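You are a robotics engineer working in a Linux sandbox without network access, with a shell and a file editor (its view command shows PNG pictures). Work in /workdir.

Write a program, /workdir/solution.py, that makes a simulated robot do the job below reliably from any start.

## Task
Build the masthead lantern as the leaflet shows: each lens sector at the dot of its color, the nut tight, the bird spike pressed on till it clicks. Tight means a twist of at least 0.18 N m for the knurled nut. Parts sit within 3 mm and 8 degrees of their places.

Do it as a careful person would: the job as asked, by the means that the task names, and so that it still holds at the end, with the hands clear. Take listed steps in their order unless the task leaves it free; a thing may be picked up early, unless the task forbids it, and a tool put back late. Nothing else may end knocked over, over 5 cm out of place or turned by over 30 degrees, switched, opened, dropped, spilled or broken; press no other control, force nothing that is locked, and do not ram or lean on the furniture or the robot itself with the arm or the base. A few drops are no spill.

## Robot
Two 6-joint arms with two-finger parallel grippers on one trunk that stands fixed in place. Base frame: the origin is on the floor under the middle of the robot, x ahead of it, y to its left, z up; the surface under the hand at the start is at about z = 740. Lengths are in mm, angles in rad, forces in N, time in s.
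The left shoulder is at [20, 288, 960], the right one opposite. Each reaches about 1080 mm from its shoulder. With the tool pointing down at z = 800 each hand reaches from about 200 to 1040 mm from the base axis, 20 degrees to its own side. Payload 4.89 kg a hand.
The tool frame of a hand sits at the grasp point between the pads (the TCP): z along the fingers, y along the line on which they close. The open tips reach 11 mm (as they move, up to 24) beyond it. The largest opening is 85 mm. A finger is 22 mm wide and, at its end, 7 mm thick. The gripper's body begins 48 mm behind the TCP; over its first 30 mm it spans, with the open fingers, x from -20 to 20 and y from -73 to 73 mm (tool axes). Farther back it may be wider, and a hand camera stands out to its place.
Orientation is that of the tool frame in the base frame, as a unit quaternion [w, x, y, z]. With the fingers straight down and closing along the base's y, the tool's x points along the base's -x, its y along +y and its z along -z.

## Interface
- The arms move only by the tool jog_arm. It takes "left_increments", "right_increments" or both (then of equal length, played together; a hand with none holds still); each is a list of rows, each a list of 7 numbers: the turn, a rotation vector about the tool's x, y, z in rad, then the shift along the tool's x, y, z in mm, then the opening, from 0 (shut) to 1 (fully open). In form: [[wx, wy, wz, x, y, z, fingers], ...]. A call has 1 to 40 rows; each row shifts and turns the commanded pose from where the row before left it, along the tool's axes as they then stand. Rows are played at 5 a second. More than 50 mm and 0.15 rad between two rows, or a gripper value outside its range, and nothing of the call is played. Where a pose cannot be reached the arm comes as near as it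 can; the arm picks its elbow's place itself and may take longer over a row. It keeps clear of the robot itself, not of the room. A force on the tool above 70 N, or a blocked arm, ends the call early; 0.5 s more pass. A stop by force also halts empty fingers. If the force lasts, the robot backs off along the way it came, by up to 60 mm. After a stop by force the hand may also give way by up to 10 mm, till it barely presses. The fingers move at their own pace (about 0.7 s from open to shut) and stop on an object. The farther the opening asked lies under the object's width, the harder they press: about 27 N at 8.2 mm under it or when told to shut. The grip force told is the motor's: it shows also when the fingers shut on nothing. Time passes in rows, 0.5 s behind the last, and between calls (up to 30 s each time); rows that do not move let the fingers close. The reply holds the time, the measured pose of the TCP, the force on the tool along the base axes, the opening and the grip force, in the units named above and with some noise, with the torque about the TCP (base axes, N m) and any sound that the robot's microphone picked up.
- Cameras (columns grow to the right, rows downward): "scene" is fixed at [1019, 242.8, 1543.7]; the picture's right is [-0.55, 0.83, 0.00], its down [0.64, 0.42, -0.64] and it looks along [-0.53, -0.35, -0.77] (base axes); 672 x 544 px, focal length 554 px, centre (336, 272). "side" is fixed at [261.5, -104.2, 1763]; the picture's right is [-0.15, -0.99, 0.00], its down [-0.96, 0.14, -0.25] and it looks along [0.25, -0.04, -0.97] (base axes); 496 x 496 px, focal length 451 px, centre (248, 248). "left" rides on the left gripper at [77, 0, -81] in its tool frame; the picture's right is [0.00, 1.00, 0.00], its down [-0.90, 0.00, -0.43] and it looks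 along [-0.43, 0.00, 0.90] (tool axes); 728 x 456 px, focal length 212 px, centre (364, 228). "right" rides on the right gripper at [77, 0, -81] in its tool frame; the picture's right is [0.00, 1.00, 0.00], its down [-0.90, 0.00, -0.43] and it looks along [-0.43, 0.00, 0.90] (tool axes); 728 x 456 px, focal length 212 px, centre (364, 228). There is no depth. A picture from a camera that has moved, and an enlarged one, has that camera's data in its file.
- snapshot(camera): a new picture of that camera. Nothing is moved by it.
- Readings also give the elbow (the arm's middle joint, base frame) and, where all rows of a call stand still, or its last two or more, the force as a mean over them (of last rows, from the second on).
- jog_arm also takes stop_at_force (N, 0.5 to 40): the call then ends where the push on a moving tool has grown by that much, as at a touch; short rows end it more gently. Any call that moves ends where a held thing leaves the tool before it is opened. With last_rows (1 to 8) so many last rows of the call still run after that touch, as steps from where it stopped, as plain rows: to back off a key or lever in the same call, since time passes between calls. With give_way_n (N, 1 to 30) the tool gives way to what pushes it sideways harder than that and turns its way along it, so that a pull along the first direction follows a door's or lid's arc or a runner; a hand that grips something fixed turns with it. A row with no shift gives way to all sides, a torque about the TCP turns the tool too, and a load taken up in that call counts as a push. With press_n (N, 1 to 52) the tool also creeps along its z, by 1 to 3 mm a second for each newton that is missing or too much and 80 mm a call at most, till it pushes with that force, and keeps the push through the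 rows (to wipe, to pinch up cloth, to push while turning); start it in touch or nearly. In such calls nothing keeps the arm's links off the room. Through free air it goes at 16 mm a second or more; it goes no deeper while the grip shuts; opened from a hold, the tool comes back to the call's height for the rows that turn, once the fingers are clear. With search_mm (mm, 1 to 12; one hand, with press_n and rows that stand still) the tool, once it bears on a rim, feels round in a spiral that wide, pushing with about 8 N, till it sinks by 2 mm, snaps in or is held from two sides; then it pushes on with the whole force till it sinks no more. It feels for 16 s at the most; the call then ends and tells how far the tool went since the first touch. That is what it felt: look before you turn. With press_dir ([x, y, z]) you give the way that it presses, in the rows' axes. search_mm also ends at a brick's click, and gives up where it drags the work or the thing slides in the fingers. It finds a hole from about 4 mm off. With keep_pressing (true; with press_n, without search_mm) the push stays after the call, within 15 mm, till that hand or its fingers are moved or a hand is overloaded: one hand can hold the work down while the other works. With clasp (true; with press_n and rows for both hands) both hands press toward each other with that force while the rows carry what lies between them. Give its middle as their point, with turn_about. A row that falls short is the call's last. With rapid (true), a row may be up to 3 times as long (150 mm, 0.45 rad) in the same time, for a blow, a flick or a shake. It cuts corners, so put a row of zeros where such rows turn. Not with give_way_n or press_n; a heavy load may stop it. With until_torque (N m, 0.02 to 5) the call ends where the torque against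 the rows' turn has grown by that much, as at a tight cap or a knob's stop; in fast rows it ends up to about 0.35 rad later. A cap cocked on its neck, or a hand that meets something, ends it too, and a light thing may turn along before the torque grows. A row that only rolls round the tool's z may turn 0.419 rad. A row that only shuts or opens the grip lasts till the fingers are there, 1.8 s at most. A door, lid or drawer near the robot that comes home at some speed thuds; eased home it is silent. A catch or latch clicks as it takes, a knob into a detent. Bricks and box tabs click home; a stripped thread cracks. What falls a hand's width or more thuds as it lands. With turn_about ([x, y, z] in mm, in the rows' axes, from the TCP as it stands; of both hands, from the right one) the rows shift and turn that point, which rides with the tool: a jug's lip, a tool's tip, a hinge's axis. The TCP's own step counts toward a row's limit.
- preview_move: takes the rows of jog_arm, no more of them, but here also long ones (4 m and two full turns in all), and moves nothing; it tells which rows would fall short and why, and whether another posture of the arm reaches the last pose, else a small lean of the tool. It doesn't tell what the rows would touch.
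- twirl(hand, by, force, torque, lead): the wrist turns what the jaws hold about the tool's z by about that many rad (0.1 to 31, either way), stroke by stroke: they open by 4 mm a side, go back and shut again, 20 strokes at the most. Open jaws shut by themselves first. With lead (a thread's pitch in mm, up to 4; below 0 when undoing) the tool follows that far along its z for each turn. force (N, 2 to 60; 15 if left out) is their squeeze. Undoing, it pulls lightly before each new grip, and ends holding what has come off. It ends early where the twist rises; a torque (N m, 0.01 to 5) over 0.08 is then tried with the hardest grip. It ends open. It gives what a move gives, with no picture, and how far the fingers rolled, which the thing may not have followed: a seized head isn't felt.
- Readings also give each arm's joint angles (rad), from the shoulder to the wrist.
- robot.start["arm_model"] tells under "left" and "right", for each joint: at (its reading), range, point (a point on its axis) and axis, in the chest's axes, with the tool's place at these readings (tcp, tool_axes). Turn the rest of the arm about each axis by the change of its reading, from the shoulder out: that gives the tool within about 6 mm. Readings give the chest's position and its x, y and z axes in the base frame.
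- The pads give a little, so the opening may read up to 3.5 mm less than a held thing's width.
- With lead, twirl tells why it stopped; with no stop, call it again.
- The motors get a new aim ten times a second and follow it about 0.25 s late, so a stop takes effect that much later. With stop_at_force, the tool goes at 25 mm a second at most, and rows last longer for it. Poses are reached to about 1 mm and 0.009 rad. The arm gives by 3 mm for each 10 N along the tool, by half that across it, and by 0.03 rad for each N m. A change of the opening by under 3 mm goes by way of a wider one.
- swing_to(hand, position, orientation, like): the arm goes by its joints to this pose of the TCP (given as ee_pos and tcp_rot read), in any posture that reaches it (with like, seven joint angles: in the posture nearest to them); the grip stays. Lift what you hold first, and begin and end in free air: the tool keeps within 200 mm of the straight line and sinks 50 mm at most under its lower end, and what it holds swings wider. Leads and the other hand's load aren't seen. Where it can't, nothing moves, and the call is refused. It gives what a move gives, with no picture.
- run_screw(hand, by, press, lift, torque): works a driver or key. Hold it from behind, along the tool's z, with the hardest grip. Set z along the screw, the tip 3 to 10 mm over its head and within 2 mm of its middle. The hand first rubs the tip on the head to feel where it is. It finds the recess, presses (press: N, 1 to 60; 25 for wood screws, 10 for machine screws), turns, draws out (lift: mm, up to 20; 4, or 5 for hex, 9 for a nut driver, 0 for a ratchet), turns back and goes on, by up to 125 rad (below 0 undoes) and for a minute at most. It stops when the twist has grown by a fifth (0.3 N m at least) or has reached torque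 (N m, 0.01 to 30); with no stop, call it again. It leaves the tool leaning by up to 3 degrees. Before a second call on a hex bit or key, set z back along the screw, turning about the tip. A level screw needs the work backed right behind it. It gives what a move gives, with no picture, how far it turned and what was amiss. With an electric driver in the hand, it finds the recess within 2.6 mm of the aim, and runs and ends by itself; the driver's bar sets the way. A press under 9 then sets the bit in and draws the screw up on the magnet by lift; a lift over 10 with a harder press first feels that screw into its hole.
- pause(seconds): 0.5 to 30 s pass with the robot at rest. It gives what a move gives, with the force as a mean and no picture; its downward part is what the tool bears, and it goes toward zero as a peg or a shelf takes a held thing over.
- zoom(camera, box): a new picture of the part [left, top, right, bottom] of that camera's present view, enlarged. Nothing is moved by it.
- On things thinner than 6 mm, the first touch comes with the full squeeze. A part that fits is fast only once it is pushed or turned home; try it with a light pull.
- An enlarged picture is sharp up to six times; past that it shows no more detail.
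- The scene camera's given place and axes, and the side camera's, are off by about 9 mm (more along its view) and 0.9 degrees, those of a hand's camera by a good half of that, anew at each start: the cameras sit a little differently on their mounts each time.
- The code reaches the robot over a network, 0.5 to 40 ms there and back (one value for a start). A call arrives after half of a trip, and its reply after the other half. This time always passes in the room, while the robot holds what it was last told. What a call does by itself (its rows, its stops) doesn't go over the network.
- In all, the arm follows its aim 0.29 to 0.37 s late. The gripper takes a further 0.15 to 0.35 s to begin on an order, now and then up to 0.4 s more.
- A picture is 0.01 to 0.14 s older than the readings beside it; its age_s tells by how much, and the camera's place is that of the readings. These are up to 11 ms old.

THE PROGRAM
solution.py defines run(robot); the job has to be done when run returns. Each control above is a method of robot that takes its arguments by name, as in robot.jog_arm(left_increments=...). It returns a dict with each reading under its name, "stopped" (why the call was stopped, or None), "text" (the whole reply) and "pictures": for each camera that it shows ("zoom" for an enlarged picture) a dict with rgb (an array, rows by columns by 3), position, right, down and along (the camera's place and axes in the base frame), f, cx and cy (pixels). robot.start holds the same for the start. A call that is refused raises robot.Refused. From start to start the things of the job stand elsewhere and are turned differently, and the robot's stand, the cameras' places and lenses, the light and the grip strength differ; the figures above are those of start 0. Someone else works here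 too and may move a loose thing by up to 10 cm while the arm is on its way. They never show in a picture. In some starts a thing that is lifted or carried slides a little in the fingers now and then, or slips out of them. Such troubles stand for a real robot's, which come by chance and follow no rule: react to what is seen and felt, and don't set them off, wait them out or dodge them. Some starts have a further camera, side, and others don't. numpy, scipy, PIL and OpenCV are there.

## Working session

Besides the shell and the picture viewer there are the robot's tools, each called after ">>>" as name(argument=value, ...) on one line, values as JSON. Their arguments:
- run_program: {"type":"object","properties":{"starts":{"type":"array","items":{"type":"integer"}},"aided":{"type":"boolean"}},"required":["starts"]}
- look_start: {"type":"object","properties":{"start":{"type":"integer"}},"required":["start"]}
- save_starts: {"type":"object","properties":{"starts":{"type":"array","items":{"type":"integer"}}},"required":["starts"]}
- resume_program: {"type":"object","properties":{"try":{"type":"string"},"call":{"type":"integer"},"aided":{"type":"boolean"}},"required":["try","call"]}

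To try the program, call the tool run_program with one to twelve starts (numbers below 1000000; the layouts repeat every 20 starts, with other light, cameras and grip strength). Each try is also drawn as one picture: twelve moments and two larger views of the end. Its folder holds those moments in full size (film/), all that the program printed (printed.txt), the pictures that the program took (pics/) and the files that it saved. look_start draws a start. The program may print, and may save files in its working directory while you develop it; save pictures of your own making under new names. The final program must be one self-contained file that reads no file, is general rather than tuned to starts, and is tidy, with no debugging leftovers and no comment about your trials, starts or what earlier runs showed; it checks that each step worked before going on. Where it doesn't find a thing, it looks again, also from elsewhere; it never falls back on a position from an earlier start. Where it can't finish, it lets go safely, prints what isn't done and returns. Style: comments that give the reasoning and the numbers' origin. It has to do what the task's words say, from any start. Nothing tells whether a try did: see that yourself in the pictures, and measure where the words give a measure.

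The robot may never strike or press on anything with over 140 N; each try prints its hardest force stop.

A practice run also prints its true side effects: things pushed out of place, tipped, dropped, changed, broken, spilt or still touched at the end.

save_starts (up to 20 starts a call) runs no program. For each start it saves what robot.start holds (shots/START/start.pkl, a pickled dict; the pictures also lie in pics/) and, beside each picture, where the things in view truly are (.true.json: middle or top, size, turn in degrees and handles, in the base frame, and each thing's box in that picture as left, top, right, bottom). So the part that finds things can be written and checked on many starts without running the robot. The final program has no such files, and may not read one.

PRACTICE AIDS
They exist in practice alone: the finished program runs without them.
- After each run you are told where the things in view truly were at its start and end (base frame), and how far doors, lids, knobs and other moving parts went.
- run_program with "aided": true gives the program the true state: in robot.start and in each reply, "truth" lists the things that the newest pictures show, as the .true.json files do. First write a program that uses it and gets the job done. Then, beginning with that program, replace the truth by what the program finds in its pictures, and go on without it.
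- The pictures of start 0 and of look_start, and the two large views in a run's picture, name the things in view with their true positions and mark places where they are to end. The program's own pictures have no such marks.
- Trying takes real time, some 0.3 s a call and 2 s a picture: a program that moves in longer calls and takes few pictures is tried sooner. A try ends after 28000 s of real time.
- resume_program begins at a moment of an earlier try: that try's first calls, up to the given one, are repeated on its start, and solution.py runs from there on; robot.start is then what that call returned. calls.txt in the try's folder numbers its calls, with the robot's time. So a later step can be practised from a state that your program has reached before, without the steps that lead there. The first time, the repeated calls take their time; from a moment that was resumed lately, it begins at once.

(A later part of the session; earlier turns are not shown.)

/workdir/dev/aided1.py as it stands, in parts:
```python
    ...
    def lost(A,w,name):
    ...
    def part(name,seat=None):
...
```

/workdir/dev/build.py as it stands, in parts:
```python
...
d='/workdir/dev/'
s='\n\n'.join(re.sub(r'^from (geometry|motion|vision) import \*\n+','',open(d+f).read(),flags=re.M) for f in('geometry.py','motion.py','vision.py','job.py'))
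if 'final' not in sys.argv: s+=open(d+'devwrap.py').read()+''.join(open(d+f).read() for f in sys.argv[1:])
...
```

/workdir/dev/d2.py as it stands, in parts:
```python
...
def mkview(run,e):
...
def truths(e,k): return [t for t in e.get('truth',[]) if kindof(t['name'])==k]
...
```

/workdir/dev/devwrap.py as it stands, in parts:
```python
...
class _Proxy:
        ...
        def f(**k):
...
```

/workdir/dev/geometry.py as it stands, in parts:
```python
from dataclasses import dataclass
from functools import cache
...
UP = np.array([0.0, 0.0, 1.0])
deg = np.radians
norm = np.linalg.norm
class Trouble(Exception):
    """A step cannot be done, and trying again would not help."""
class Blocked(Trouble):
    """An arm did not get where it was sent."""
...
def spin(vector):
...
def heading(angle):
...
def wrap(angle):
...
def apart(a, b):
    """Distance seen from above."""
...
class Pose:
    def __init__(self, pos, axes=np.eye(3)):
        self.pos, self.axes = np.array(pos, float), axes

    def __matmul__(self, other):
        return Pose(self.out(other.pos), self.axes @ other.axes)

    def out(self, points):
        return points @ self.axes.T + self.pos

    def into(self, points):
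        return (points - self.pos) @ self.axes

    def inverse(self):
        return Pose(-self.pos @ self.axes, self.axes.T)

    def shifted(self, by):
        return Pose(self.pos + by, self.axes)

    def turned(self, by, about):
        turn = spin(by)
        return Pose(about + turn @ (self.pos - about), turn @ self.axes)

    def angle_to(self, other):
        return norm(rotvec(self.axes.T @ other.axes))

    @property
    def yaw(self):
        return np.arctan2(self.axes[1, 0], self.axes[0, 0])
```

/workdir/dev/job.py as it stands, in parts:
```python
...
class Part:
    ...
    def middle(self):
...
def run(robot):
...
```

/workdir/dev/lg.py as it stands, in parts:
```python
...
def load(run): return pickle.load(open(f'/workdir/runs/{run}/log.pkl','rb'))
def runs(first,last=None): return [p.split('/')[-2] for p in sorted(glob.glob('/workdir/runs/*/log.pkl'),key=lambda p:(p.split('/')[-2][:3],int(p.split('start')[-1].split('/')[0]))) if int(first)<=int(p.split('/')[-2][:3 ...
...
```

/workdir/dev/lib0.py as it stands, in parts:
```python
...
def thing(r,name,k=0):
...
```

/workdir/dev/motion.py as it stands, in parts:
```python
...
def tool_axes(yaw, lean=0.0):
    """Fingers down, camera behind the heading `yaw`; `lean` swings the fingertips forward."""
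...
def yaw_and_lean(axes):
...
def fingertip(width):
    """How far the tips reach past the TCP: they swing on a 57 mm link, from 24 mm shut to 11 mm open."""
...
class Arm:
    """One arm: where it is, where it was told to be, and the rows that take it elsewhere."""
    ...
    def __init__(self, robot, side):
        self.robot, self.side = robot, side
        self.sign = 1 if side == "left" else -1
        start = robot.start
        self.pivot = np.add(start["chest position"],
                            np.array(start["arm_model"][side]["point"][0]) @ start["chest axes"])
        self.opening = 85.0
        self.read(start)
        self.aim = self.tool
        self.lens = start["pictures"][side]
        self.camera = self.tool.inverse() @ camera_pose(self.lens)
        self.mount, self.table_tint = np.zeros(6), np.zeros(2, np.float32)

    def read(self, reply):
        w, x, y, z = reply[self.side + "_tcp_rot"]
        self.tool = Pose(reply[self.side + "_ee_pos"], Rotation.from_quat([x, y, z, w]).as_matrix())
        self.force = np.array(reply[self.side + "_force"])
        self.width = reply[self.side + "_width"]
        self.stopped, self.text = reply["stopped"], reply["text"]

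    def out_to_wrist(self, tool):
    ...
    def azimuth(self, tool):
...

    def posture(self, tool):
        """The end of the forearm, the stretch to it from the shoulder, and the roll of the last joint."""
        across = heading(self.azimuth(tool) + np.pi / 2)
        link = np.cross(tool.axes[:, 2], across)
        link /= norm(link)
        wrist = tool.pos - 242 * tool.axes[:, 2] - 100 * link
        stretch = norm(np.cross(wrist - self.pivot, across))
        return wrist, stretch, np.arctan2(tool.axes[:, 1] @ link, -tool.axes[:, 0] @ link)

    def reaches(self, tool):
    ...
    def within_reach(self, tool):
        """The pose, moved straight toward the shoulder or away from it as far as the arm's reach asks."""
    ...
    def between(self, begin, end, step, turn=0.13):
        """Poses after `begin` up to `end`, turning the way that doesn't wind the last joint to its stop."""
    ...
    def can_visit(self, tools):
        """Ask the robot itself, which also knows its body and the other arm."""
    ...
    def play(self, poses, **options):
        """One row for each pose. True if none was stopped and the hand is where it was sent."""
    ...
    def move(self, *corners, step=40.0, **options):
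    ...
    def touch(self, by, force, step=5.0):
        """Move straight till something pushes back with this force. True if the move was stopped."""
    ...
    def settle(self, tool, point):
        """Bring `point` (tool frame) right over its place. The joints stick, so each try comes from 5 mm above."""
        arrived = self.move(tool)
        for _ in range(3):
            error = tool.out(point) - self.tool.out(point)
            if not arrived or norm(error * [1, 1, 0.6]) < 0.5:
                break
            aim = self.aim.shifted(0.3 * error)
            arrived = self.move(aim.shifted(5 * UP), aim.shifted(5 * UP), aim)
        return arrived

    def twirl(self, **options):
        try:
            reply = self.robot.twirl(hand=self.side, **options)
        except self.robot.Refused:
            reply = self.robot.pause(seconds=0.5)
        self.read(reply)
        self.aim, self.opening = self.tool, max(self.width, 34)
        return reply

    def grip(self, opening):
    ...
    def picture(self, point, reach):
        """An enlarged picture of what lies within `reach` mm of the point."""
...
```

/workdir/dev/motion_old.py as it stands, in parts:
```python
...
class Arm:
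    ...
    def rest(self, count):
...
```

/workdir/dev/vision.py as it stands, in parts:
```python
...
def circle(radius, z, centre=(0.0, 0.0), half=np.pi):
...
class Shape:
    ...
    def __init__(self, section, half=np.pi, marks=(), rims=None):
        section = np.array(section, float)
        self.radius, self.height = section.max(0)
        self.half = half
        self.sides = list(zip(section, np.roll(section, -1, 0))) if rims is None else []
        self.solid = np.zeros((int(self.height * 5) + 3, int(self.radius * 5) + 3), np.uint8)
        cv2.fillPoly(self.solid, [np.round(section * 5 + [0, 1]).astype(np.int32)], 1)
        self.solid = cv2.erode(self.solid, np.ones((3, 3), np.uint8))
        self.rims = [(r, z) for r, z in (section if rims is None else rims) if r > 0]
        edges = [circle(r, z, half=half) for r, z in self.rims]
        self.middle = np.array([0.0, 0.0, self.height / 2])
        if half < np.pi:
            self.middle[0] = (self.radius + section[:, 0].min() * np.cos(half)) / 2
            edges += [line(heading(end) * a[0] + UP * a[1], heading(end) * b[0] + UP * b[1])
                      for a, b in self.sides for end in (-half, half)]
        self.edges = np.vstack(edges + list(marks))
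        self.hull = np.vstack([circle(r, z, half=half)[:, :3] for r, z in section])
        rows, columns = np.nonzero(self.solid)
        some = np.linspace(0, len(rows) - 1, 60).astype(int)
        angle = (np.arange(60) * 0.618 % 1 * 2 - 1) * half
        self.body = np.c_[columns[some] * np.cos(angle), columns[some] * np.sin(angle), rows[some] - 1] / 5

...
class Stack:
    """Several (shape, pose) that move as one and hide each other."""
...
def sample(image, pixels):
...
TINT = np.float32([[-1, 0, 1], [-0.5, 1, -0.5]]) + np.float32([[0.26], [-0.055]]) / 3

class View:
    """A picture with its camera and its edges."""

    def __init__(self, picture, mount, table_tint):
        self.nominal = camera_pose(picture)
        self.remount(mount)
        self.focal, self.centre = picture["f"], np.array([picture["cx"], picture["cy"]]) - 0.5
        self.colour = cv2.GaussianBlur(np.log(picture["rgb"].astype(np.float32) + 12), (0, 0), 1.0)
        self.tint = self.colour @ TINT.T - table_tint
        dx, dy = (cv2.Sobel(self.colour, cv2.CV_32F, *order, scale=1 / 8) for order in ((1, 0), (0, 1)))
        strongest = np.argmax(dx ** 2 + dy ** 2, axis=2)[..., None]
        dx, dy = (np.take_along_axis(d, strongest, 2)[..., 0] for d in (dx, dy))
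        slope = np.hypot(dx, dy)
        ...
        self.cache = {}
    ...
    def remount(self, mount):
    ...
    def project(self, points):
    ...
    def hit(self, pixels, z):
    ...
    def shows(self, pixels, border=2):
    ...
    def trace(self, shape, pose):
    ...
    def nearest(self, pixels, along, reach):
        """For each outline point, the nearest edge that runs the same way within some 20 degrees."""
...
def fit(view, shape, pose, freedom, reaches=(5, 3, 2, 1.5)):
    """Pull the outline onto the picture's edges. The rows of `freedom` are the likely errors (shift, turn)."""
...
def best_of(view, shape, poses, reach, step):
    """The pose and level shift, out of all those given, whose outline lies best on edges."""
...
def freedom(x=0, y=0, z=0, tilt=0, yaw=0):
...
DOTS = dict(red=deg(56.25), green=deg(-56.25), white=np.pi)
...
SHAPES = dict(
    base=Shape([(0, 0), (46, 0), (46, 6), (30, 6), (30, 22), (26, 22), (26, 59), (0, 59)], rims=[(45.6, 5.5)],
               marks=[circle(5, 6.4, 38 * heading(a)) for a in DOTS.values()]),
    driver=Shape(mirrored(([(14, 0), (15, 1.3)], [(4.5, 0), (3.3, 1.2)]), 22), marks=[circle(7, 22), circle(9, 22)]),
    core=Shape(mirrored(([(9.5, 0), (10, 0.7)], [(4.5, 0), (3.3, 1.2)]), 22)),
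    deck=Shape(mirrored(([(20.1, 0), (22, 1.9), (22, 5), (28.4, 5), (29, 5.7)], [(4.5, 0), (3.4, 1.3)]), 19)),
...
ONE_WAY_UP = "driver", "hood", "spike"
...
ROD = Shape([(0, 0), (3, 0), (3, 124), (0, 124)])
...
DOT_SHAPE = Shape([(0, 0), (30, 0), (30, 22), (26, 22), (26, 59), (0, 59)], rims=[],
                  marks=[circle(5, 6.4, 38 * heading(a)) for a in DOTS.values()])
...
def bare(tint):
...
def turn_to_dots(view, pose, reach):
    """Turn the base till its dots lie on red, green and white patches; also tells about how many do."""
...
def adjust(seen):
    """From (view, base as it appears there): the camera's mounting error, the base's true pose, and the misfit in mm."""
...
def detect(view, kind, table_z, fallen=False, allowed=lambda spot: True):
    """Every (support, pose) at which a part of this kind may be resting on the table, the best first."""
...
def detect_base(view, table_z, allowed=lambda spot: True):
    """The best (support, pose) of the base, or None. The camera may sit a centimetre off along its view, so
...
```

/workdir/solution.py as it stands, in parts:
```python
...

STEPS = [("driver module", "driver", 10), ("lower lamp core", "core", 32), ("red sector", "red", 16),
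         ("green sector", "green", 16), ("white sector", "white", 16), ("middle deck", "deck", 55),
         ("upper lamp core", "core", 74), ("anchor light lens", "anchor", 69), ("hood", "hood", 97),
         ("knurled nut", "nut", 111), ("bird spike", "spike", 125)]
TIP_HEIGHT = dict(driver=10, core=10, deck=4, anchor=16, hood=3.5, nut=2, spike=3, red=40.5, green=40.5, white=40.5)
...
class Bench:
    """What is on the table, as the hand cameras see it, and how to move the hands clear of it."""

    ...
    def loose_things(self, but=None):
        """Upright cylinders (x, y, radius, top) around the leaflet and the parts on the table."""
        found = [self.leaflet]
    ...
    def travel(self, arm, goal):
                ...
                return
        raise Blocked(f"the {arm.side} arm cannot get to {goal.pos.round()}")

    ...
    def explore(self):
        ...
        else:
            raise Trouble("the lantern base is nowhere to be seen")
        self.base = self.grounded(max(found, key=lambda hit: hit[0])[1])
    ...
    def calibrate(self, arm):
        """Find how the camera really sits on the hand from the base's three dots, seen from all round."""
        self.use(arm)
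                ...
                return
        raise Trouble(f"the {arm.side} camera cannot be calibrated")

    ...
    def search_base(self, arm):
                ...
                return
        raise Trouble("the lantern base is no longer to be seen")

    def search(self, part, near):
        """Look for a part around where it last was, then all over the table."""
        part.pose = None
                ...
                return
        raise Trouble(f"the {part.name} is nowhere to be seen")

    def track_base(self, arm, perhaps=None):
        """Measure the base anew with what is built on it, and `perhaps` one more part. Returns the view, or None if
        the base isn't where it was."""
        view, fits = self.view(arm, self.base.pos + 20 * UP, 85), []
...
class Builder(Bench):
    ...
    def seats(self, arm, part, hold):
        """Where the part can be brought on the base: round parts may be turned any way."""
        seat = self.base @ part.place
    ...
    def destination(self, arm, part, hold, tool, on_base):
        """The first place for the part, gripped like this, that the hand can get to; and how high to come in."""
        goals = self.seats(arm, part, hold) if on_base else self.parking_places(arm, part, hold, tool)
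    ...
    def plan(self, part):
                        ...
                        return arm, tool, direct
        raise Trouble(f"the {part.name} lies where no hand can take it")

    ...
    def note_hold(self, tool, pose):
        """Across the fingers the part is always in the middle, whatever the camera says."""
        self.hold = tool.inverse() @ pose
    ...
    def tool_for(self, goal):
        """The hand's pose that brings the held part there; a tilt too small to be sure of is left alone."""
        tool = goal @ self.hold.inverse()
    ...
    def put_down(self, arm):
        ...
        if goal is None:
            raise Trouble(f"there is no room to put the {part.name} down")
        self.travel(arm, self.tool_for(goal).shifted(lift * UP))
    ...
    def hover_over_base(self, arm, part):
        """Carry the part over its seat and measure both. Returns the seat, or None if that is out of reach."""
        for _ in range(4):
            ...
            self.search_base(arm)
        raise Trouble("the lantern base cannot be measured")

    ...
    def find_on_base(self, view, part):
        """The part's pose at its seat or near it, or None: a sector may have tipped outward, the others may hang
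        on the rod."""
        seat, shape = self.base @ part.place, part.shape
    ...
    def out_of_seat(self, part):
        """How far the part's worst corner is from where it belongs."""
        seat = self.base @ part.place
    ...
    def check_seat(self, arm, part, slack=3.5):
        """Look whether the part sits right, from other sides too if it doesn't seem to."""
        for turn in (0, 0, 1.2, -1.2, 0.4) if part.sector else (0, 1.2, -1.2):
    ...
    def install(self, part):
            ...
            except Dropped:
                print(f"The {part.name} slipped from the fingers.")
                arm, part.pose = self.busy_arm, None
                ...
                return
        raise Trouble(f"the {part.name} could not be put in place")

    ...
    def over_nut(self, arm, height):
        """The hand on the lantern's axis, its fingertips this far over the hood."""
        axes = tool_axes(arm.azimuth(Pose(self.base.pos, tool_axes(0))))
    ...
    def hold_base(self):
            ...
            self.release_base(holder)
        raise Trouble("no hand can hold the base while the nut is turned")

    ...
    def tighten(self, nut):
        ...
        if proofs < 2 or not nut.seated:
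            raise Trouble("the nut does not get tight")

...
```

```bash
cd /workdir/dev; cat > t_rel.py <<'E'
from d2 import *
def rel(e,k):
    b=truths(e,'base');t=truths(e,k)
    if not b or not t: return None
    b=b[0];t=t[0];a=deg(b['yaw']-90)+DOTS[k];d=np.array(t['centre'])-[*b['centre'][:2],740]
    return f"r{d@heading(a)-SHAPES[k].middle[0]:+.1f} s{d@heading(a+np.pi/2):+.1f} b{d[2]-22:.0f} y{np.degrees(wrap(deg(t['yaw'])-a)):+.0f} t{t['tilt']}"
for r in runs(*sys.argv[1:]):
    L=[e for e in load(r) if e.get('call')=='jog_arm']
    for i in range(2,len(L)-1):
        for s in('left','right'):
            e,p=L[i],L[i-1]
            if 39<p[s+'_width']<48 and p[s+'_finger_force']>12 and e[s+'_width']>p[s+'_width']+4 and 812<p[s+'_ee_pos'][2]<830:
                k=min(DOTS,key=lambda k:min([norm(np.array(t['centre'])-p[s+'_ee_pos']) for t in truths(p,k)]+[999]))
                w,x,y,z=p[s+'_tcp_rot'];ax=Rotation.from_quat([x,y,z,w]).as_matrix();a=deg(truths(p,'base')[0]['yaw']-90)+DOTS[k] if truths(p,'base') else 0
                F=np.array(p[s+'_force'])
                print(r[:3],r[9:],k[0],f"z{p[s+'_ee_pos'][2]-740:.1f} l{np.degrees(yaw_and_lean(ax)[1]):+.0f} G{p[s+'_finger_force']:.0f} F{F@heading(a):+.0f},{F[2]:+.0f}",'S' if p['stopped'] else '-',rel(p,k),'>',rel(e,k),'>',(rel(L[i+1],k) or ' ').split()[-1:])
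E
python t_rel.py 16 24 | tr -d "[]'"
```

```text
016 1 r z80.4 l+15 G39 F+0,+1 S r+0.6 s-0.6 b21 y+1 t1 > r-0.4 s-0.7 b16 y-0 t0 > t0
016 1 g z80.5 l+15 G38 F+1,+0 S r+0.4 s-0.2 b21 y+0 t1 > r+0.4 s-0.2 b16 y+0 t0 > t0
016 2 r z80.8 l+15 G30 F+0,-1 S r+0.2 s-0.5 b21 y-1 t0 > r+4.4 s+0.0 b17 y+2 t13 > t13
016 2 g z80.5 l-15 G29 F+0,-0 S r+0.8 s-0.6 b21 y+0 t1 > r-0.2 s-0.3 b16 y-1 t0 > t0
016 2 w z79.2 l-15 G30 F-0,-0 S r+1.0 s-0.1 b21 y+0 t0 > r+0.1 s-0.5 b16 y-1 t0 > t0
018 0 g z81.9 l+15 G25 F-0,+1 S r+0.2 s-1.0 b22 y+11 t1 > r-0.8 s+0.1 b21 y+18 t7 > t7
018 0 w z79.5 l+15 G26 F+0,+0 S r+0.9 s-0.3 b20 y+0 t0 > r+0.4 s+0.5 b16 y+1 t0 > t0
018 3 r z80.6 l+15 G44 F-0,-0 S r-0.4 s+0.8 b20 y+1 t0 > r-0.4 s+0.8 b16 y+1 t0 > t0
018 3 g z80.4 l+15 G43 F-0,+0 S r+0.8 s-0.6 b21 y-1 t0 > r+0.4 s+0.8 b16 y+1 t0 > t0
018 4 g z80.6 l+15 G27 F-0,+1 S r+0.4 s-0.1 b22 y+0 t1 > r+0.4 s-0.1 b16 y+1 t0 > t0
018 4 w z79.4 l+15 G28 F-0,+0 S r+2.2 s+1.7 b20 y+0 t1 > r+0.4 s+0.8 b16 y+0 t0 > t0
018 5 r z80.6 l+15 G23 F+0,+1 S r-0.0 s+0.3 b21 y+1 t0 > r-0.0 s+0.3 b16 y+1 t0 > t0
018 5 g z80.4 l+15 G23 F+0,+1 S r+0.8 s+0.4 b21 y+0 t0 > r+0.4 s-0.5 b16 y-1 t0 > t0
018 5 w z79.6 l+15 G22 F+0,+1 S r+0.5 s-0.2 b20 y+0 t0 > r-0.5 s-0.4 b16 y+1 t0 > t0
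018 6 r z80.4 l+15 G36 F+1,+0 S r-0.8 s+0.6 b21 y-0 t0 > r-0.8 s+0.6 b16 y-0 t0 > t0
018 6 g z80.5 l-15 G37 F+0,+1 S r+0.4 s+0.4 b21 y+0 t0 > r-0.5 s-0.0 b16 y+1 t0 > t0
018 6 w z80.0 l-15 G36 F+1,+0 S r+0.1 s-0.4 b20 y+0 t0 > r-0.2 s+1.0 b16 y+1 t0 > t0
018 7 r z80.6 l+15 G28 F+1,+2 S r-0.8 s+0.2 b22 y+1 t1 > r+7.2 s+0.4 b16 y-1 t20 > t20
018 7 g z80.0 l-15 G28 F+0,+1 S r+1.7 s+0.5 b21 y+0 t0 > r-0.1 s-0.2 b16 y+0 t0 > t0
018 7 w z79.5 l+15 G28 F+0,+0 S r+0.6 s+1.1 b20 y+0 t0 > r+0.4 s-1.2 b16 y-1 t0 > t0
018 8 r z80.6 l+15 G23 F+0,+0 S r-0.1 s+0.4 b21 y-1 t0 > r-0.6 s-0.5 b16 y-1 t0 > t0
018 8 g z80.7 l+15 G23 F+1,+1 S r+0.3 s-0.4 b21 y+0 t0 > r+0.3 s-0.4 b16 y+0 t0 > t0
018 8 w z79.5 l+15 G23 F+1,+0 S r+0.8 s+0.6 b20 y+0 t0 > r-0.0 s+0.1 b16 y+1 t0 > t0
018 9 r z80.3 l+15 G31 F+1,+1 S r+1.4 s-0.0 b24 y+1 t0 > r+7.7 s+2.5 b17 y-0 t21 > t21
018 9 g z80.4 l+15 G31 F-0,+1 S r+1.0 s-0.7 b20 y-1 t0 > r-0.8 s-0.1 b16 y+0 t0 > t0
018 9 w z79.6 l+14 G31 F+1,-0 S r-0.5 s+0.5 b20 y-1 t1 > r-0.5 s+0.5 b16 y+0 t0 > t0
018 10 r z80.7 l-15 G44 F+1,-0 S r+0.8 s-1.1 b21 y+1 t0 > r+0.0 s-0.5 b16 y+1 t0 > t0
018 10 g z80.7 l+15 G44 F-0,+1 S r+0.8 s+1.1 b21 y+0 t0 > r-0.5 s+0.5 b16 y-1 t0 > t0
018 10 w z79.8 l+15 G43 F-1,+1 S r+1.5 s+0.7 b20 y+1 t0 > r-0.2 s-0.7 b16 y+1 t0 > t0
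018 11 r z80.8 l+15 G35 F+1,-0 S r+0.0 s-0.8 b21 y-0 t0 > r+0.0 s-0.8 b16 y-0 t0 > t0
018 11 g z81.2 l-15 G35 F+0,+1 S r+0.4 s-0.2 b21 y+0 t0 > r+0.4 s-0.2 b16 y+0 t0 > t0
018 11 w z79.2 l+15 G34 F+1,+1 S r+1.3 s+0.7 b21 y-2 t0 > r+0.5 s-0.5 b16 y-2 t0 > t0
018 12 r z80.6 l-15 G24 F+0,+1 S r+0.3 s+0.4 b19 y-0 t1 > r+0.3 s+0.4 b16 y-1 t0 > t0
018 12 g z80.2 l+15 G24 F-1,+1 S r+0.8 s-0.2 b20 y-1 t1 > r-0.6 s-0.4 b16 y+0 t0 > t0
018 12 w z79.4 l+15 G23 F+0,+1 S r+2.1 s-1.1 b21 y+0 t1 > r+0.2 s+0.1 b16 y+0 t0 > t0
018 13 r z80.6 l+15 G34 F+1,+1 S r+2.1 s-0.1 b22 y-0 t1 > r+0.8 s+0.2 b16 y-1 t0 > t0
018 13 g z80.5 l+15 G34 F+0,+0 S r+1.0 s-0.9 b21 y+0 t0 > r+0.8 s+0.5 b16 y+2 t0 > t0
018 13 w z79.5 l+15 G34 F-0,+0 S r+1.1 s-0.3 b20 y+0 t0 > r-0.8 s+0.8 b16 y+0 t0 > t0
021 21 r z81.1 l+15 G43 F-1,-1 - r+0.4 s+0.4 b19 y-1 t1 > r-0.4 s-0.7 b16 y+1 t0 > t0
021 21 g z81.0 l+15 G42 F-1,+3 - r-0.9 s+0.1 b19 y+0 t1 > r+6.8 s-0.9 b16 y+0 t20 > t20
021 21 w z80.0 l-15 G42 F-1,+3 - r+0.9 s+0.4 b19 y+0 t0 > r-0.5 s-0.1 b16 y-1 t0 > t0
021 24 r z80.8 l+15 G26 F-0,+0 - r-0.1 s+0.1 b19 y+1 t1 > r+0.4 s+0.9 b16 y-0 t0 > t0
021 24 g z81.2 l+15 G25 F+2,+0 - r-0.6 s+0.4 b19 y+0 t0 > r-0.7 s-0.6 b16 y+1 t0 > t0
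021 24 w z80.3 l+15 G25 F+0,+5 - r+0.4 s-1.1 b19 y+0 t0 > r-0.9 s-0.6 b16 y+0 t0 > t0
021 30 r z80.9 l-15 G39 F+2,+3 - r-0.7 s+0.2 b19 y-0 t1 > r+0.0 s-0.5 b16 y-2 t0 > t0
021 32 r z80.5 l-15 G35 F-0,-1 - r+0.3 s+0.4 b18 y+1 t0 > r+0.3 s+0.4 b16 y-0 t0 > t0
021 32 g z81.5 l+15 G35 F+1,+5 - r-0.6 s-0.4 b19 y+1 t0 > r+7.2 s-0.4 b16 y+0 t20 > t20
021 32 w z80.8 l+15 G35 F+0,-0 - r+0.2 s+0.1 b20 y+0 t1 > r-0.8 s+0.2 b16 y+0 t0 > t0
022 21 r z80.6 l+15 G43 F-0,+0 - r-0.4 s-0.7 b19 y-1 t1 > r-0.6 s+0.3 b16 y-0 t0 > t0
022 21 g z81.4 l+15 G43 F+0,-1 - r+0.4 s-0.2 b19 y-1 t1 > r-0.1 s+0.6 b16 y-2 t0 > t0
022 21 w z80.0 l-15 G43 F-0,-0 - r+0.4 s-0.5 b18 y+0 t0 > r-0.5 s-0.1 b16 y+0 t0 > t0
022 32 r z81.6 l-15 G35 F-1,+4 - r+1.7 s-0.0 b20 y+1 t1 > r+0.3 s+0.4 b16 y-0 t0 > t0
022 32 g z81.2 l+15 G35 F+3,+2 - r-0.6 s-0.0 b19 y+1 t1 > r+0.2 s-0.7 b16 y-1 t0 > t0
022 32 w z81.1 l+15 G35 F+1,+0 - r-0.8 s+0.5 b19 y+0 t180 > r-0.8 s+0.5 b16 y-1 t180 > t180
022 35 r z80.8 l-15 G34 F+1,+4 - r-0.6 s+0.1 b19 y-0 t0 > r-0.6 s+0.1 b16 y-0 t0 > t0
022 39 r z81.8 l+15 G36 F-0,+1 - r+0.2 s-1.1 b20 y+1 t0 > r+0.2 s-1.1 b16 y+1 t0 > t0
022 39 g z81.0 l+15 G36 F+1,-0 - r-0.5 s+0.3 b18 y+0 t1 > r-0.5 s+0.3 b16 y+0 t0 > t0
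022 39 w z80.3 l+15 G35 F-0,+0 - r-0.7 s+0.5 b19 y+1 t0 > r-0.7 s+0.5 b16 y+0 t0 > t0
024 26 r z80.5 l+15 G24 F+0,+2 - r-0.8 s+0.3 b19 y-0 t0 > r-0.8 s+0.3 b16 y-0 t0 > t0
024 26 g z81.0 l-15 G24 F-0,+3 - r-0.2 s-1.3 b19 y-1 t1 > r-0.5 s-0.3 b16 y+1 t0 > t0
024 26 w z80.1 l-15 G24 F-0,+1 - r+0.1 s-0.4 b19 y+1 t0 > r-0.7 s+0.2 b16 y+0 t0 > t0
024 30 r z81.0 l+15 G39 F+0,+1 - r+0.0 s-0.8 b20 y+1 t0 > r+7.1 s-0.6 b16 y+1 t20 > t20
024 30 g z80.6 l+15 G38 F-1,+7 - r+0.8 s+0.7 b19 y-1 t1 > r-0.5 s+0.2 b16 y-1 t0 > t0
024 30 w z80.2 l+15 G39 F+3,+2 - r-0.5 s-0.1 b19 y+1 t1 > r-0.7 s+0.9 b16 y+0 t0 > t0
024 32 r z81.1 l+15 G35 F+0,+2 - r+0.3 s+0.1 b19 y+2 t180 > r+1.2 s+0.5 b16 y-2 t180 > t180
024 32 g z82.1 l+15 G34 F+2,+0 - r-0.6 s-0.7 b19 y+0 t0 > r+0.8 s-0.6 b16 y-1 t0 > t0
024 32 w z80.3 l+15 G35 F+2,+2 - r+0.2 s+0.1 b19 y+0 t0 > r+0.2 s+0.1 b16 y+0 t0 > t0
024 35 r z80.6 l-15 G34 F+1,+4 - r+0.0 s+0.6 b19 y-0 t0 > r-0.6 s-0.2 b16 y-0 t0 > t0
024 35 g z80.7 l-15 G34 F+1,+3 - r+0.1 s+0.3 b19 y-1 t1 > r+0.1 s+0.3 b16 y+1 t0 > t0
024 35 w z80.5 l+15 G34 F+2,+5 - r-0.2 s+0.5 b19 y-1 t180 > r+0.1 s-0.5 b16 y-1 t180 > t180
024 38 r z80.7 l+15 G29 F+0,+2 - r+0.3 s+1.2 b18 y-0 t1 > r-0.6 s+1.6 b16 y-0 t0 > t0
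024 38 g z80.8 l+15 G29 F+1,+3 - r+0.2 s-0.3 b19 y+0 t0 > r-0.8 s+0.8 b16 y-1 t0 > t0
024 38 w z79.8 l+15 G29 F+2,+3 - r-0.4 s+0.6 b19 y+0 t0 > r+0.1 s-0.2 b16 y+0 t0 > t0
```

```bash
cd /workdir/dev; python - <<'E'
from lg import *
L=load('024_start35')
e=[e for e in L if 'snap' in e['msg']][0]
print([k for k in e]); print(e['msg'], e.get('heard'))
e=[e for e in L if e['call']=='twirl'][-2]; print(e['msg'], e['stopped'], e['right_torque'], e['left_torque'])
E
python lg.py 024_start35 885 910 '' spike | cut -c1-170; cp job.py job_v24.py; cp vision.py vision_v24.py; cp motion.py motion_v24.py; rm -f motion_old.py vision_old.py
```

```text
['stopped', 't', 'left_ee_pos', 'left_tcp_rot', 'left_force', 'left_torque', 'left_width', 'left_finger_force', 'left_joint angles', 'left_elbow', 'right_ee_pos', 'right_tcp_rot', 'right_force', 'right_torque', 'right_width', 'right_finger_force', 'right_joint angles', 'right_elbow', "right joints allow a turn about the tool's z of", 'chest position', 'chest axes', 'heard', 'stopped in row 5 (right hand)', 'truth', 'msg', 'call', 'args', 'tag']
right joints allow a turn about the tool's z of: [2.967, -2.967] | heard: snap | stopped in row 5 (right hand): the force on the tool changed by as much as was asked; the commanded pose now lies on the row's line, as far along as the tool got snap
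fingers rolled: 1.955 | strokes: 3 | stopped: the twist at the wrist rose to the torque asked for the twist at the wrist rose to the torque asked for [0.02, -0.01, 0.04] [-0.17, 0.17, 0.01]
888.6 spike:hover_o/travel r [582.2,29.7,918.8] F[-0.3,-1.4,0.3] w17.8 [582.0,29.0,918.0] y-162.0 t0
888.6 spike:hover_o/track_b i089.jpg [582.0,29.0,918.0] y-162.0 t0
888.6 spike:hover_o #track_base True [581.6 29.8 739.9] y-18.1 zz1.00
888.6 spike:hover_o/measure i090.jpg [582.0,29.0,918.0] y-162.0 t0
888.6 spike:hover_o #measure_hold [-0.14 -0. 27.27] off 0.08 [582.4 30. 891.5] y3.2 zz1.00
891.2 spike:thread_/settle r [581.2,29.7,904.8] F[-0.5,-0.5,-0.6] w17.8 [581.0,29.0,904.0] y-162.0 t0
892.9 spike:thread_/touch r [581.4,29.6,892.5] F[2.2,1.4,-0.5] w17.8 heard: snap | row 5 : [581.0,29.0,891.0] y-162.0 t0
892.9 spike: #thread_on_rod True 125.4
894.3 spike:let_go/grip r [581.3,29.6,892.5] F[-0.8,-0.8,-0.2] w27.1 [582.0,29.0,891.0] y-162.0 t0
895.8 spike:let_go r [581.4,29.5,917.9] F[0.0,0.1,1.4] w27.1 [582.0,29.0,891.0] y-162.0 t0
897.3 spike:inspect/travel r [582.6,30.3,945.8] F[0.3,-0.8,-0.3] w85.1 [582.0,29.0,891.0] y-162.0 t0
897.3 spike:inspect/track_b i091.jpg [582.0,29.0,891.0] y-162.0 t0
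897.3 spike:check_s/inspect #track_base True [582. 29.4 739.9] y-18.3 zz1.00
897.3 spike:check_s bird spike off 0.5
906.3 :park/travel r [660.8,-519.9,1271.5] F[-0.7,-0.3,0.7] w85.1 [582.0,29.0,891.0] y-162.0 t0
```

```bash
cd /workdir/dev; cat > t_hold.py <<'E'
from d2 import *
import vision
def meas(view,part,pose,pen=0.1):
    middle=pose.out(part.shape.middle);turns=deg(np.arange(-20,21,4)) if part.sector else [0];fits=[]
    for slide in (0,3,-3,-6,-9):
        g,_=best_of(view,part.shape,[pose.turned(UP*t,middle).shifted(slide*UP) for t in turns],4,0.7)
        g,s=fit(view,part.shape,g,freedom(1,1,1.5 if slide else 0.2,0.02,0.1*part.sector),(8,5,3,2))
        fits.append((s-pen*bool(slide),g,s))
    return max(fits,key=lambda f:f[0]),fits[0][2]
def one(run):
    L=load(run);out=[];seen=set()
    for i,e in enumerate(L):
        if 'pic' in e and e['tag'].endswith('measure_hold') and 'hover' in e['tag']:
            k=e['tag'].split(':')[0]
            if k in seen: continue
            seen.add(k)
            n=next(x for x in L[i:] if x['call']=='note' and 'hold' in x);v=mkview(run,e);P=Part(k,k,0)
            pose=Pose(e['pos'],e['axes'])@Pose(*n['hold']);o=[]
            for dz in (0,5):
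                (s,g,s1),s0=meas(v,P,pose.shifted(dz*UP));d=(g.pos-pose.pos)@e['axes'];o.append(f"{s0*10:.0f}/{s1*10:.0f}"+(f"[{d[0]:.1f},{d[2]:.1f}]" if abs(d[0])>.7 or abs(d[2])>1.3 else ''))
            out.append(k[:2]+' '+' '.join(o))
    return run[4:]+' '+'; '.join(out)
if __name__=='__main__':
    from multiprocessing import Pool
    with Pool(2) as p:
        for l in p.imap(one,runs(*sys.argv[1:])): print(l)
E
OMP_NUM_THREADS=1 python t_hold.py 22 24
```

```text
start21 dr 8/8 3/8; co 7/7[0.8,-0.0] 4/7[0.7,-0.0]; re 6/6 4/7[0.1,1.5]; gr 6/6 4/7; wh 8/8 5/8; de 8/8 3/8; an 6/6 2/6; ho 9/9 4/9
start32 dr 8/8 4/9; co 7/7 4/7; re 8/8[-0.9,-0.2] 6/8[-1.0,-0.0]; gr 7/7 5/8[-0.6,1.8]; wh 7/7[-0.8,0.1] 4/7[-0.9,0.4]; de 8/8 4/8; an 7/7 3/7
start35 dr 8/8 4/9; co 7/7 4/7; re 8/8 6/8
start39 dr 8/8 5/8; co 6/6 4/6[-1.0,0.9]; re 6/6 5/7[-0.6,1.6]; gr 6/6 4/8[-0.7,2.0]; wh 7/7[-0.8,0.2] 5/7[-0.9,0.7]; de 9/9 4/9; an 6/6 3/6; ho 8/8 4/8; nu 7/7 5/7; sp 7/7 5/7[-0.9,0.7]
start26 dr 8/8 5/9; co 6/6 4/6; re 7/8[-0.7,2.8] 4/8[-0.5,1.9]; gr 7/7 6/8; wh 8/8 6/8; de 9/9 3/9; an 6/6 2/6; ho 3/9[-0.3,5.1] 2/9[-0.3,5.1]
start30 dr 8/8 3/8; co 6/6 3/6[-3.8,3.5]; re 7/7 4/7; gr 7/7 3/7; wh 7/7 4/8; de 9/9 4/9; an 7/7 3/7; ho 8/8 3/8; nu 8/8 4/8[0.9,-0.9]; sp 7/7 4/7
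start32 dr 8/8 4/9[-0.8,0.5]; co 7/7 4/7; re 6/6[-0.8,0.3] 4/7[-1.1,1.4]; gr 7/7 4/8[-0.8,1.7]; wh 8/8 4/8[-0.7,0.6]; de 8/8 3/8; an 7/7 3/7; ho 9/9 3/9; nu 9/9 4/9; sp 7/7[-0.7,0.0] 4/7[-1.2,0.7]
start33 dr 7/7 5/8; co 7/7 5/7[-0.7,1.1]; re 7/7 4/8[-0.5,1.7]
start35 dr 9/9 5/9; co 6/6 4/6[-2.8,3.0]; re 8/8 6/8; gr 7/7 6/7; wh 5/5 4/5[-0.0,1.4]; de 9/9 4/9; an 5/5 3/5; ho 8/8 4/8; nu 8/8[0.8,0.1] 4/8[-0.6,2.1]; sp 6/7[-0.3,1.8] 4/7
start38 dr 9/9 4/9; co 7/7 4/7; re 6/6 4/7[-0.1,1.6]; gr 7/7 4/7; wh 7/7 3/8; de 9/9 4/9; an 8/8 3/8; ho 8/8 3/8; nu 8/8 4/8[0.8,-0.5]; sp 6/7[2.6,-2.7] 6/7[2.4,-2.5]
```

```bash
cd /workdir/dev; cat > job.py <<'E'
from vision import *

# ---------------------------------------------------------------------------------------------------------------------
# The table and what is on it
# ---------------------------------------------------------------------------------------------------------------------

# The leaflet's steps: name, kind, and the height of the part's underside over the table in the finished lantern.
STEPS = [("driver module", "driver", 10), ("lower lamp core", "core", 32), ("red sector", "red", 16),
         ("green sector", "green", 16), ("white sector", "white", 16), ("middle deck", "deck", 55),
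         ("upper lamp core", "core", 74), ("anchor light lens", "anchor", 69), ("hood", "hood", 97),
         ("knurled nut", "nut", 111), ("bird spike", "spike", 125)]
# Heights of the base's centre rod and of the three posts between the sectors.
ROD_TOP, POST_TOP = 134, 59
# How high up a part the fingertips end. As low as can be, for a safe hold, but the tips must clear what the part is
# set upon. A sector is held by its two edges, so the tips come down on the posts just as its foot is at the groove.
TIP_HEIGHT = dict(driver=10, core=10, deck=2.5, anchor=16, hood=2.5, nut=2, spike=3, red=36, green=36, white=36)
# Turn and lean (degrees) of the hand, and where the base then lies in the tool frame: near and far, left and right,
# so that a shift of the camera can be told from a turn.
CALIBRATION_POSES = [(0, 0, (0, 0, 400)), (0, 0, (0, 100, 190)), (90, -25, (0, 0, 190)), (90, 20, (0, 0, 190)),
                     (90, 0, (100, 0, 82)), (0, 0, (0, 0, 170)), (-90, 0, (100, 0, 82)), (-90, 20, (0, 0, 190)),
                     (-90, -25, (0, 0, 190)), (-90, 0, (0, 0, 400)), (0, 0, (0, -100, 190))]


@dataclass(eq=False)
class Part:
    name: str
    kind: str
    seat: float
    pose: Pose = None           # None while it is lost
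    near: np.ndarray = None     # where to look for it first when it is lost
    seated: bool = False
    tries: int = 0

    def __post_init__(self):
        self.shape = SHAPES[self.kind]
        self.sector = self.kind in DOTS
        self.edge = 24.5 * np.cos(self.shape.half) * self.sector    # x of the line between a sector's two edges
        self.place = Pose(UP * self.seat, spin(UP * DOTS.get(self.kind, 0)))

    @property
    def middle(self):
        return self.pose.out(self.shape.middle)

    def width(self, hold):
        """Between the pads, when the part has the pose `hold` in the tool frame."""
        return np.ptp(self.shape.hull @ hold.axes[1])

    def tilt(self, pose):
        """From upright. A sector lying on its edges counts as upside down: it too takes two moves to stand up."""
        rise = pose.axes[2, 2] if self.kind in ONE_WAY_UP else abs(pose.axes[2, 2])
        if self.sector and rise < 0.5 and pose.axes[2, 0] > 0.5:
            return np.pi
        return np.arccos(np.clip(rise, -1, 1))

    def seen_at(self, pose):
        """A lying driver's two ends look alike, so it keeps the direction that it was known to have."""
        if self.kind == "driver" and self.pose and abs(pose.axes[2, 2]) < 0.5:
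            if pose.axes[:2, 2] @ self.pose.axes[:2, 2] < -0.5:
                pose = pose.turned(np.pi * UP, pose.out(self.shape.middle))
        self.pose = pose


class Bench:
    """What is on the table, as the hand cameras see it, and how to move the hands clear of it."""

    def __init__(self, robot):
        self.arms = [Arm(robot, "left"), Arm(robot, "right")]
        self.arm = self.arms[1]                 # the one at work; the other is parked
        self.parts = [Part(*step) for step in STEPS]
        self.table_z, self.base = 740.0, None   # the height given for the table, till it is measured
        self.leaflet, self.free_spots = np.zeros((0, 4)), np.zeros((0, 3))
        self.held = self.hold = None            # the part in the fingers, and its pose in the tool frame

    def in_turn(self):
        return sorted(self.arms, key=lambda arm: arm is not self.arm)

    def loose_things(self, but=None):
        """Upright cylinders (x, y, radius, top) around the leaflet and the parts on the table."""
        found = [self.leaflet]
        for part in self.parts:
            if part.pose and not part.seated and part is not but and part is not self.held:
                hull = part.pose.out(part.shape.hull)
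                found.append([(*part.middle[:2], apart(hull, part.middle).max(), hull[:, 2].max())])
        return np.vstack(found)

    def obstacles(self, but=None, shy=0):
        """The same with flange, body and rod of the lantern as far as it is built, made wider by `shy`. The rod
        counts as 15 mm in radius, or it could pass between the points of the hand's hull."""
        top = max([POST_TOP] + [part.seat + part.shape.height for part in self.parts if part.seated])
        steps = (46, 6), (32, min(top, 111)), (15, max(top, ROD_TOP))
        return np.vstack([self.loose_things(but)] + [(*self.base.pos[:2], radius + shy, self.table_z + height)
                                                     for radius, height in steps if self.base])

    @staticmethod
    def gaps(points, obstacles):
        """How far each point is beside each obstacle, and how far above it."""
        near = obstacles[apart(obstacles, points[0]) < 400]
        return apart(points[:, None], near) - near[:, 2], points[:, 2:] - near[:, 3]

    def room(self, arm, tool, opening, obstacles):
        """The least distance from the hand to anything on the table, up to 15 mm; -inf if it meets the table."""
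        points = arm.hull(tool, opening)
        if points[:, 2].min() < self.table_z + 0.4:
            return -np.inf
        return np.maximum(*self.gaps(points, obstacles)).min(initial=15)

    def clear_of_things(self, tool):
        """The pose within reach, and raised till the hand is in free air."""
        tool = self.arm.within_reach(tool)
        while self.room(self.arm, tool, self.arm.opening, self.obstacles(shy=10)) < 15:
            tool = self.arm.within_reach(tool.shifted(15 * UP))
        return tool

    def route(self, arm, goal):
        """Corners of a way that is only as high as the things under it ask, so that a part that slips doesn't fall
        far. 62 mm clears any part however it lies; the lantern is shunned by 40 mm in case it has been moved."""
        way = [arm.aim] + [arm.within_reach(pose) for pose in arm.between(arm.aim, goal, 30)[:-1]] + [goal]
        obstacles, heights = self.obstacles(shy=40), []
        for tool in way:
            points = arm.hull(tool, arm.opening)
            if self.held:
                points = np.vstack([points, (tool @ self.hold).out(self.held.shape.hull[::5])])
            beside, above = self.gaps(points, obstacles)
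            heights.append(tool.pos[2] + max(self.table_z + 62 - points[:, 2].min(),
                                             12 - above[beside < 25].min(initial=1e3)))
        heights[0], heights[-1] = max(heights[0], arm.aim.pos[2]), max(heights[-1], goal.pos[2])
        index = np.arange(len(way))     # the arm cuts corners, so it climbs a step early and by ramps
        heights = (heights - 25 * np.maximum(abs(index - index[:, None]) - 1, 0)).max(1)
        return [tool.shifted(UP * (z - tool.pos[2])) for tool, z in zip(way, heights)] + [goal]

    def travel(self, goal, arm=None):
        arm = arm or self.arm
        for _ in range(2):
            arrived = arm.move(*self.route(arm, goal), step=45)
            self.check_grip()
            if arrived:
                return
            if arm.overloaded:
                break
        raise Blocked(f"the {arm.side} arm cannot get to {goal.pos.round()}")

    def check_grip(self):
        """The pads give up to 3.5 mm, so 6 mm less than the part's width means that it has gone."""
        if self.held and self.arm.width < self.held.width(self.hold) - 6:
            raise Dropped

    def park(self, arm):
        spot = Pose([660, 520 * arm.sign, self.table_z + 530], tool_axes(0))    # well above the other arm's work
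        if norm(arm.tool.pos - spot.pos) > 10:
            self.travel(spot, arm)

    def use(self, arm):
        self.park(self.arms[arm is self.arms[0]])
        self.arm = arm

    def view(self, point, reach):
        return View(self.arm.picture(point, reach), self.arm.mount, self.arm.table_tint)

    def look_from_above(self, point, height):
        self.travel(self.arm.within_reach(Pose([point[0] + 20, point[1], self.table_z + height], tool_axes(0))))
        return self.arm.picture(np.array([*point[:2], self.table_z]), 170)

    def survey(self, shift=0):
        """Overlapping pictures of all the table within reach, each arm on its own side, from over the leaflet's top.
        Most of what they show is table, which tells each camera's colour cast."""
        views = []
        for arm in self.in_turn():
            self.use(arm)
            tiles = [(x, 150) for x in (290, 510, 730)] + [(x, 430) for x in (730, 510, 290)]
            pictures = [self.look_from_above((x + shift, (y + shift) * arm.sign), 370) for x, y in tiles]
            tints = np.vstack([log_colour(picture["rgb"][::6, ::6]).reshape(-1, 3) @ TINT.T for picture in pictures])
            arm.table_tint = np.median(tints, axis=0)
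            arm.table_tint = np.median(tints[bare(tints - arm.table_tint)], axis=0)
            views += [(arm, View(picture, arm.mount, arm.table_tint)) for picture in pictures]
        return views

    def map_table(self, views):
        """On a 10 mm grid: large patches that no view shows as table are the floor or the leaflet. The leaflet
        stands beyond the parts, leans back by 30 degrees (1.7 mm up for each mm) and is 200 deep and 265 high."""
        cells = np.stack(np.meshgrid(np.arange(150, 1000, 10), np.arange(-700, 701, 10), indexing="ij"), -1)
        cells = np.dstack([cells, np.full(cells.shape[:2], self.table_z)])
        covered = np.ones(cells.shape[:2], np.uint8)
        for view in views:
            pixels = view.project(cells)
            covered &= ~(view.shows(pixels) & bare(sample(view.tint, pixels)))
        for part in self.parts:
            if part.pose:
                covered &= apart(cells, part.middle) > part.shape.radius + 12
        covered = cv2.morphologyEx(cv2.medianBlur(covered, 3), cv2.MORPH_OPEN, np.ones((3, 3)))
        _, labels, stats, _ = cv2.connectedComponentsWithStats(covered)
        covered &= stats[labels, cv2.CC_STAT_AREA] > 200
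        ahead = covered * (cells[..., 0] > 500) * (np.abs(cells[..., 1]) < 550)
        behind = 10 * np.cumsum(ahead, axis=0)
        rim = ahead > cv2.erode(ahead, np.ones((3, 3)))
        some = (ahead > 0) & (behind < 200) & (rim | (behind % 20 == 10) & (cells[..., 1] % 20 == 0))
        self.leaflet = np.c_[cells[some][:, :2], np.where(rim, 8, 12)[some],
                             self.table_z + np.minimum(10 + 1.7 * behind[some], 265)]
        self.free_spots = cells[::3, ::3][cv2.dilate(covered, np.ones((15, 15)))[::3, ::3] == 0]

    def identify(self, views, fallen):
        """Share the sightings out among the loose parts, the clearest first. A white sector looks like a piece of
        the anchor lens, so it comes last."""
        loose = [part for part in self.parts if not part.seated]
        for part in loose:
            part.pose = None
        sightings = [(share - (kind == "white"), kind, pose) for view in views for kind in {p.kind for p in loose}
                     for share, pose in detect(view, kind, self.table_z, fallen) if share > 0.42]
        for _, kind, pose in sorted(sightings, key=lambda sighting: -sighting[0]):
            part = next((p for p in loose if p.kind == kind and p.pose is None), None)
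            if part and self.vacant(pose.out(part.shape.middle), part):
                part.pose = pose

    def vacant(self, spot, part):
        others = [(other.middle, other.shape.radius + 5) for other in self.parts
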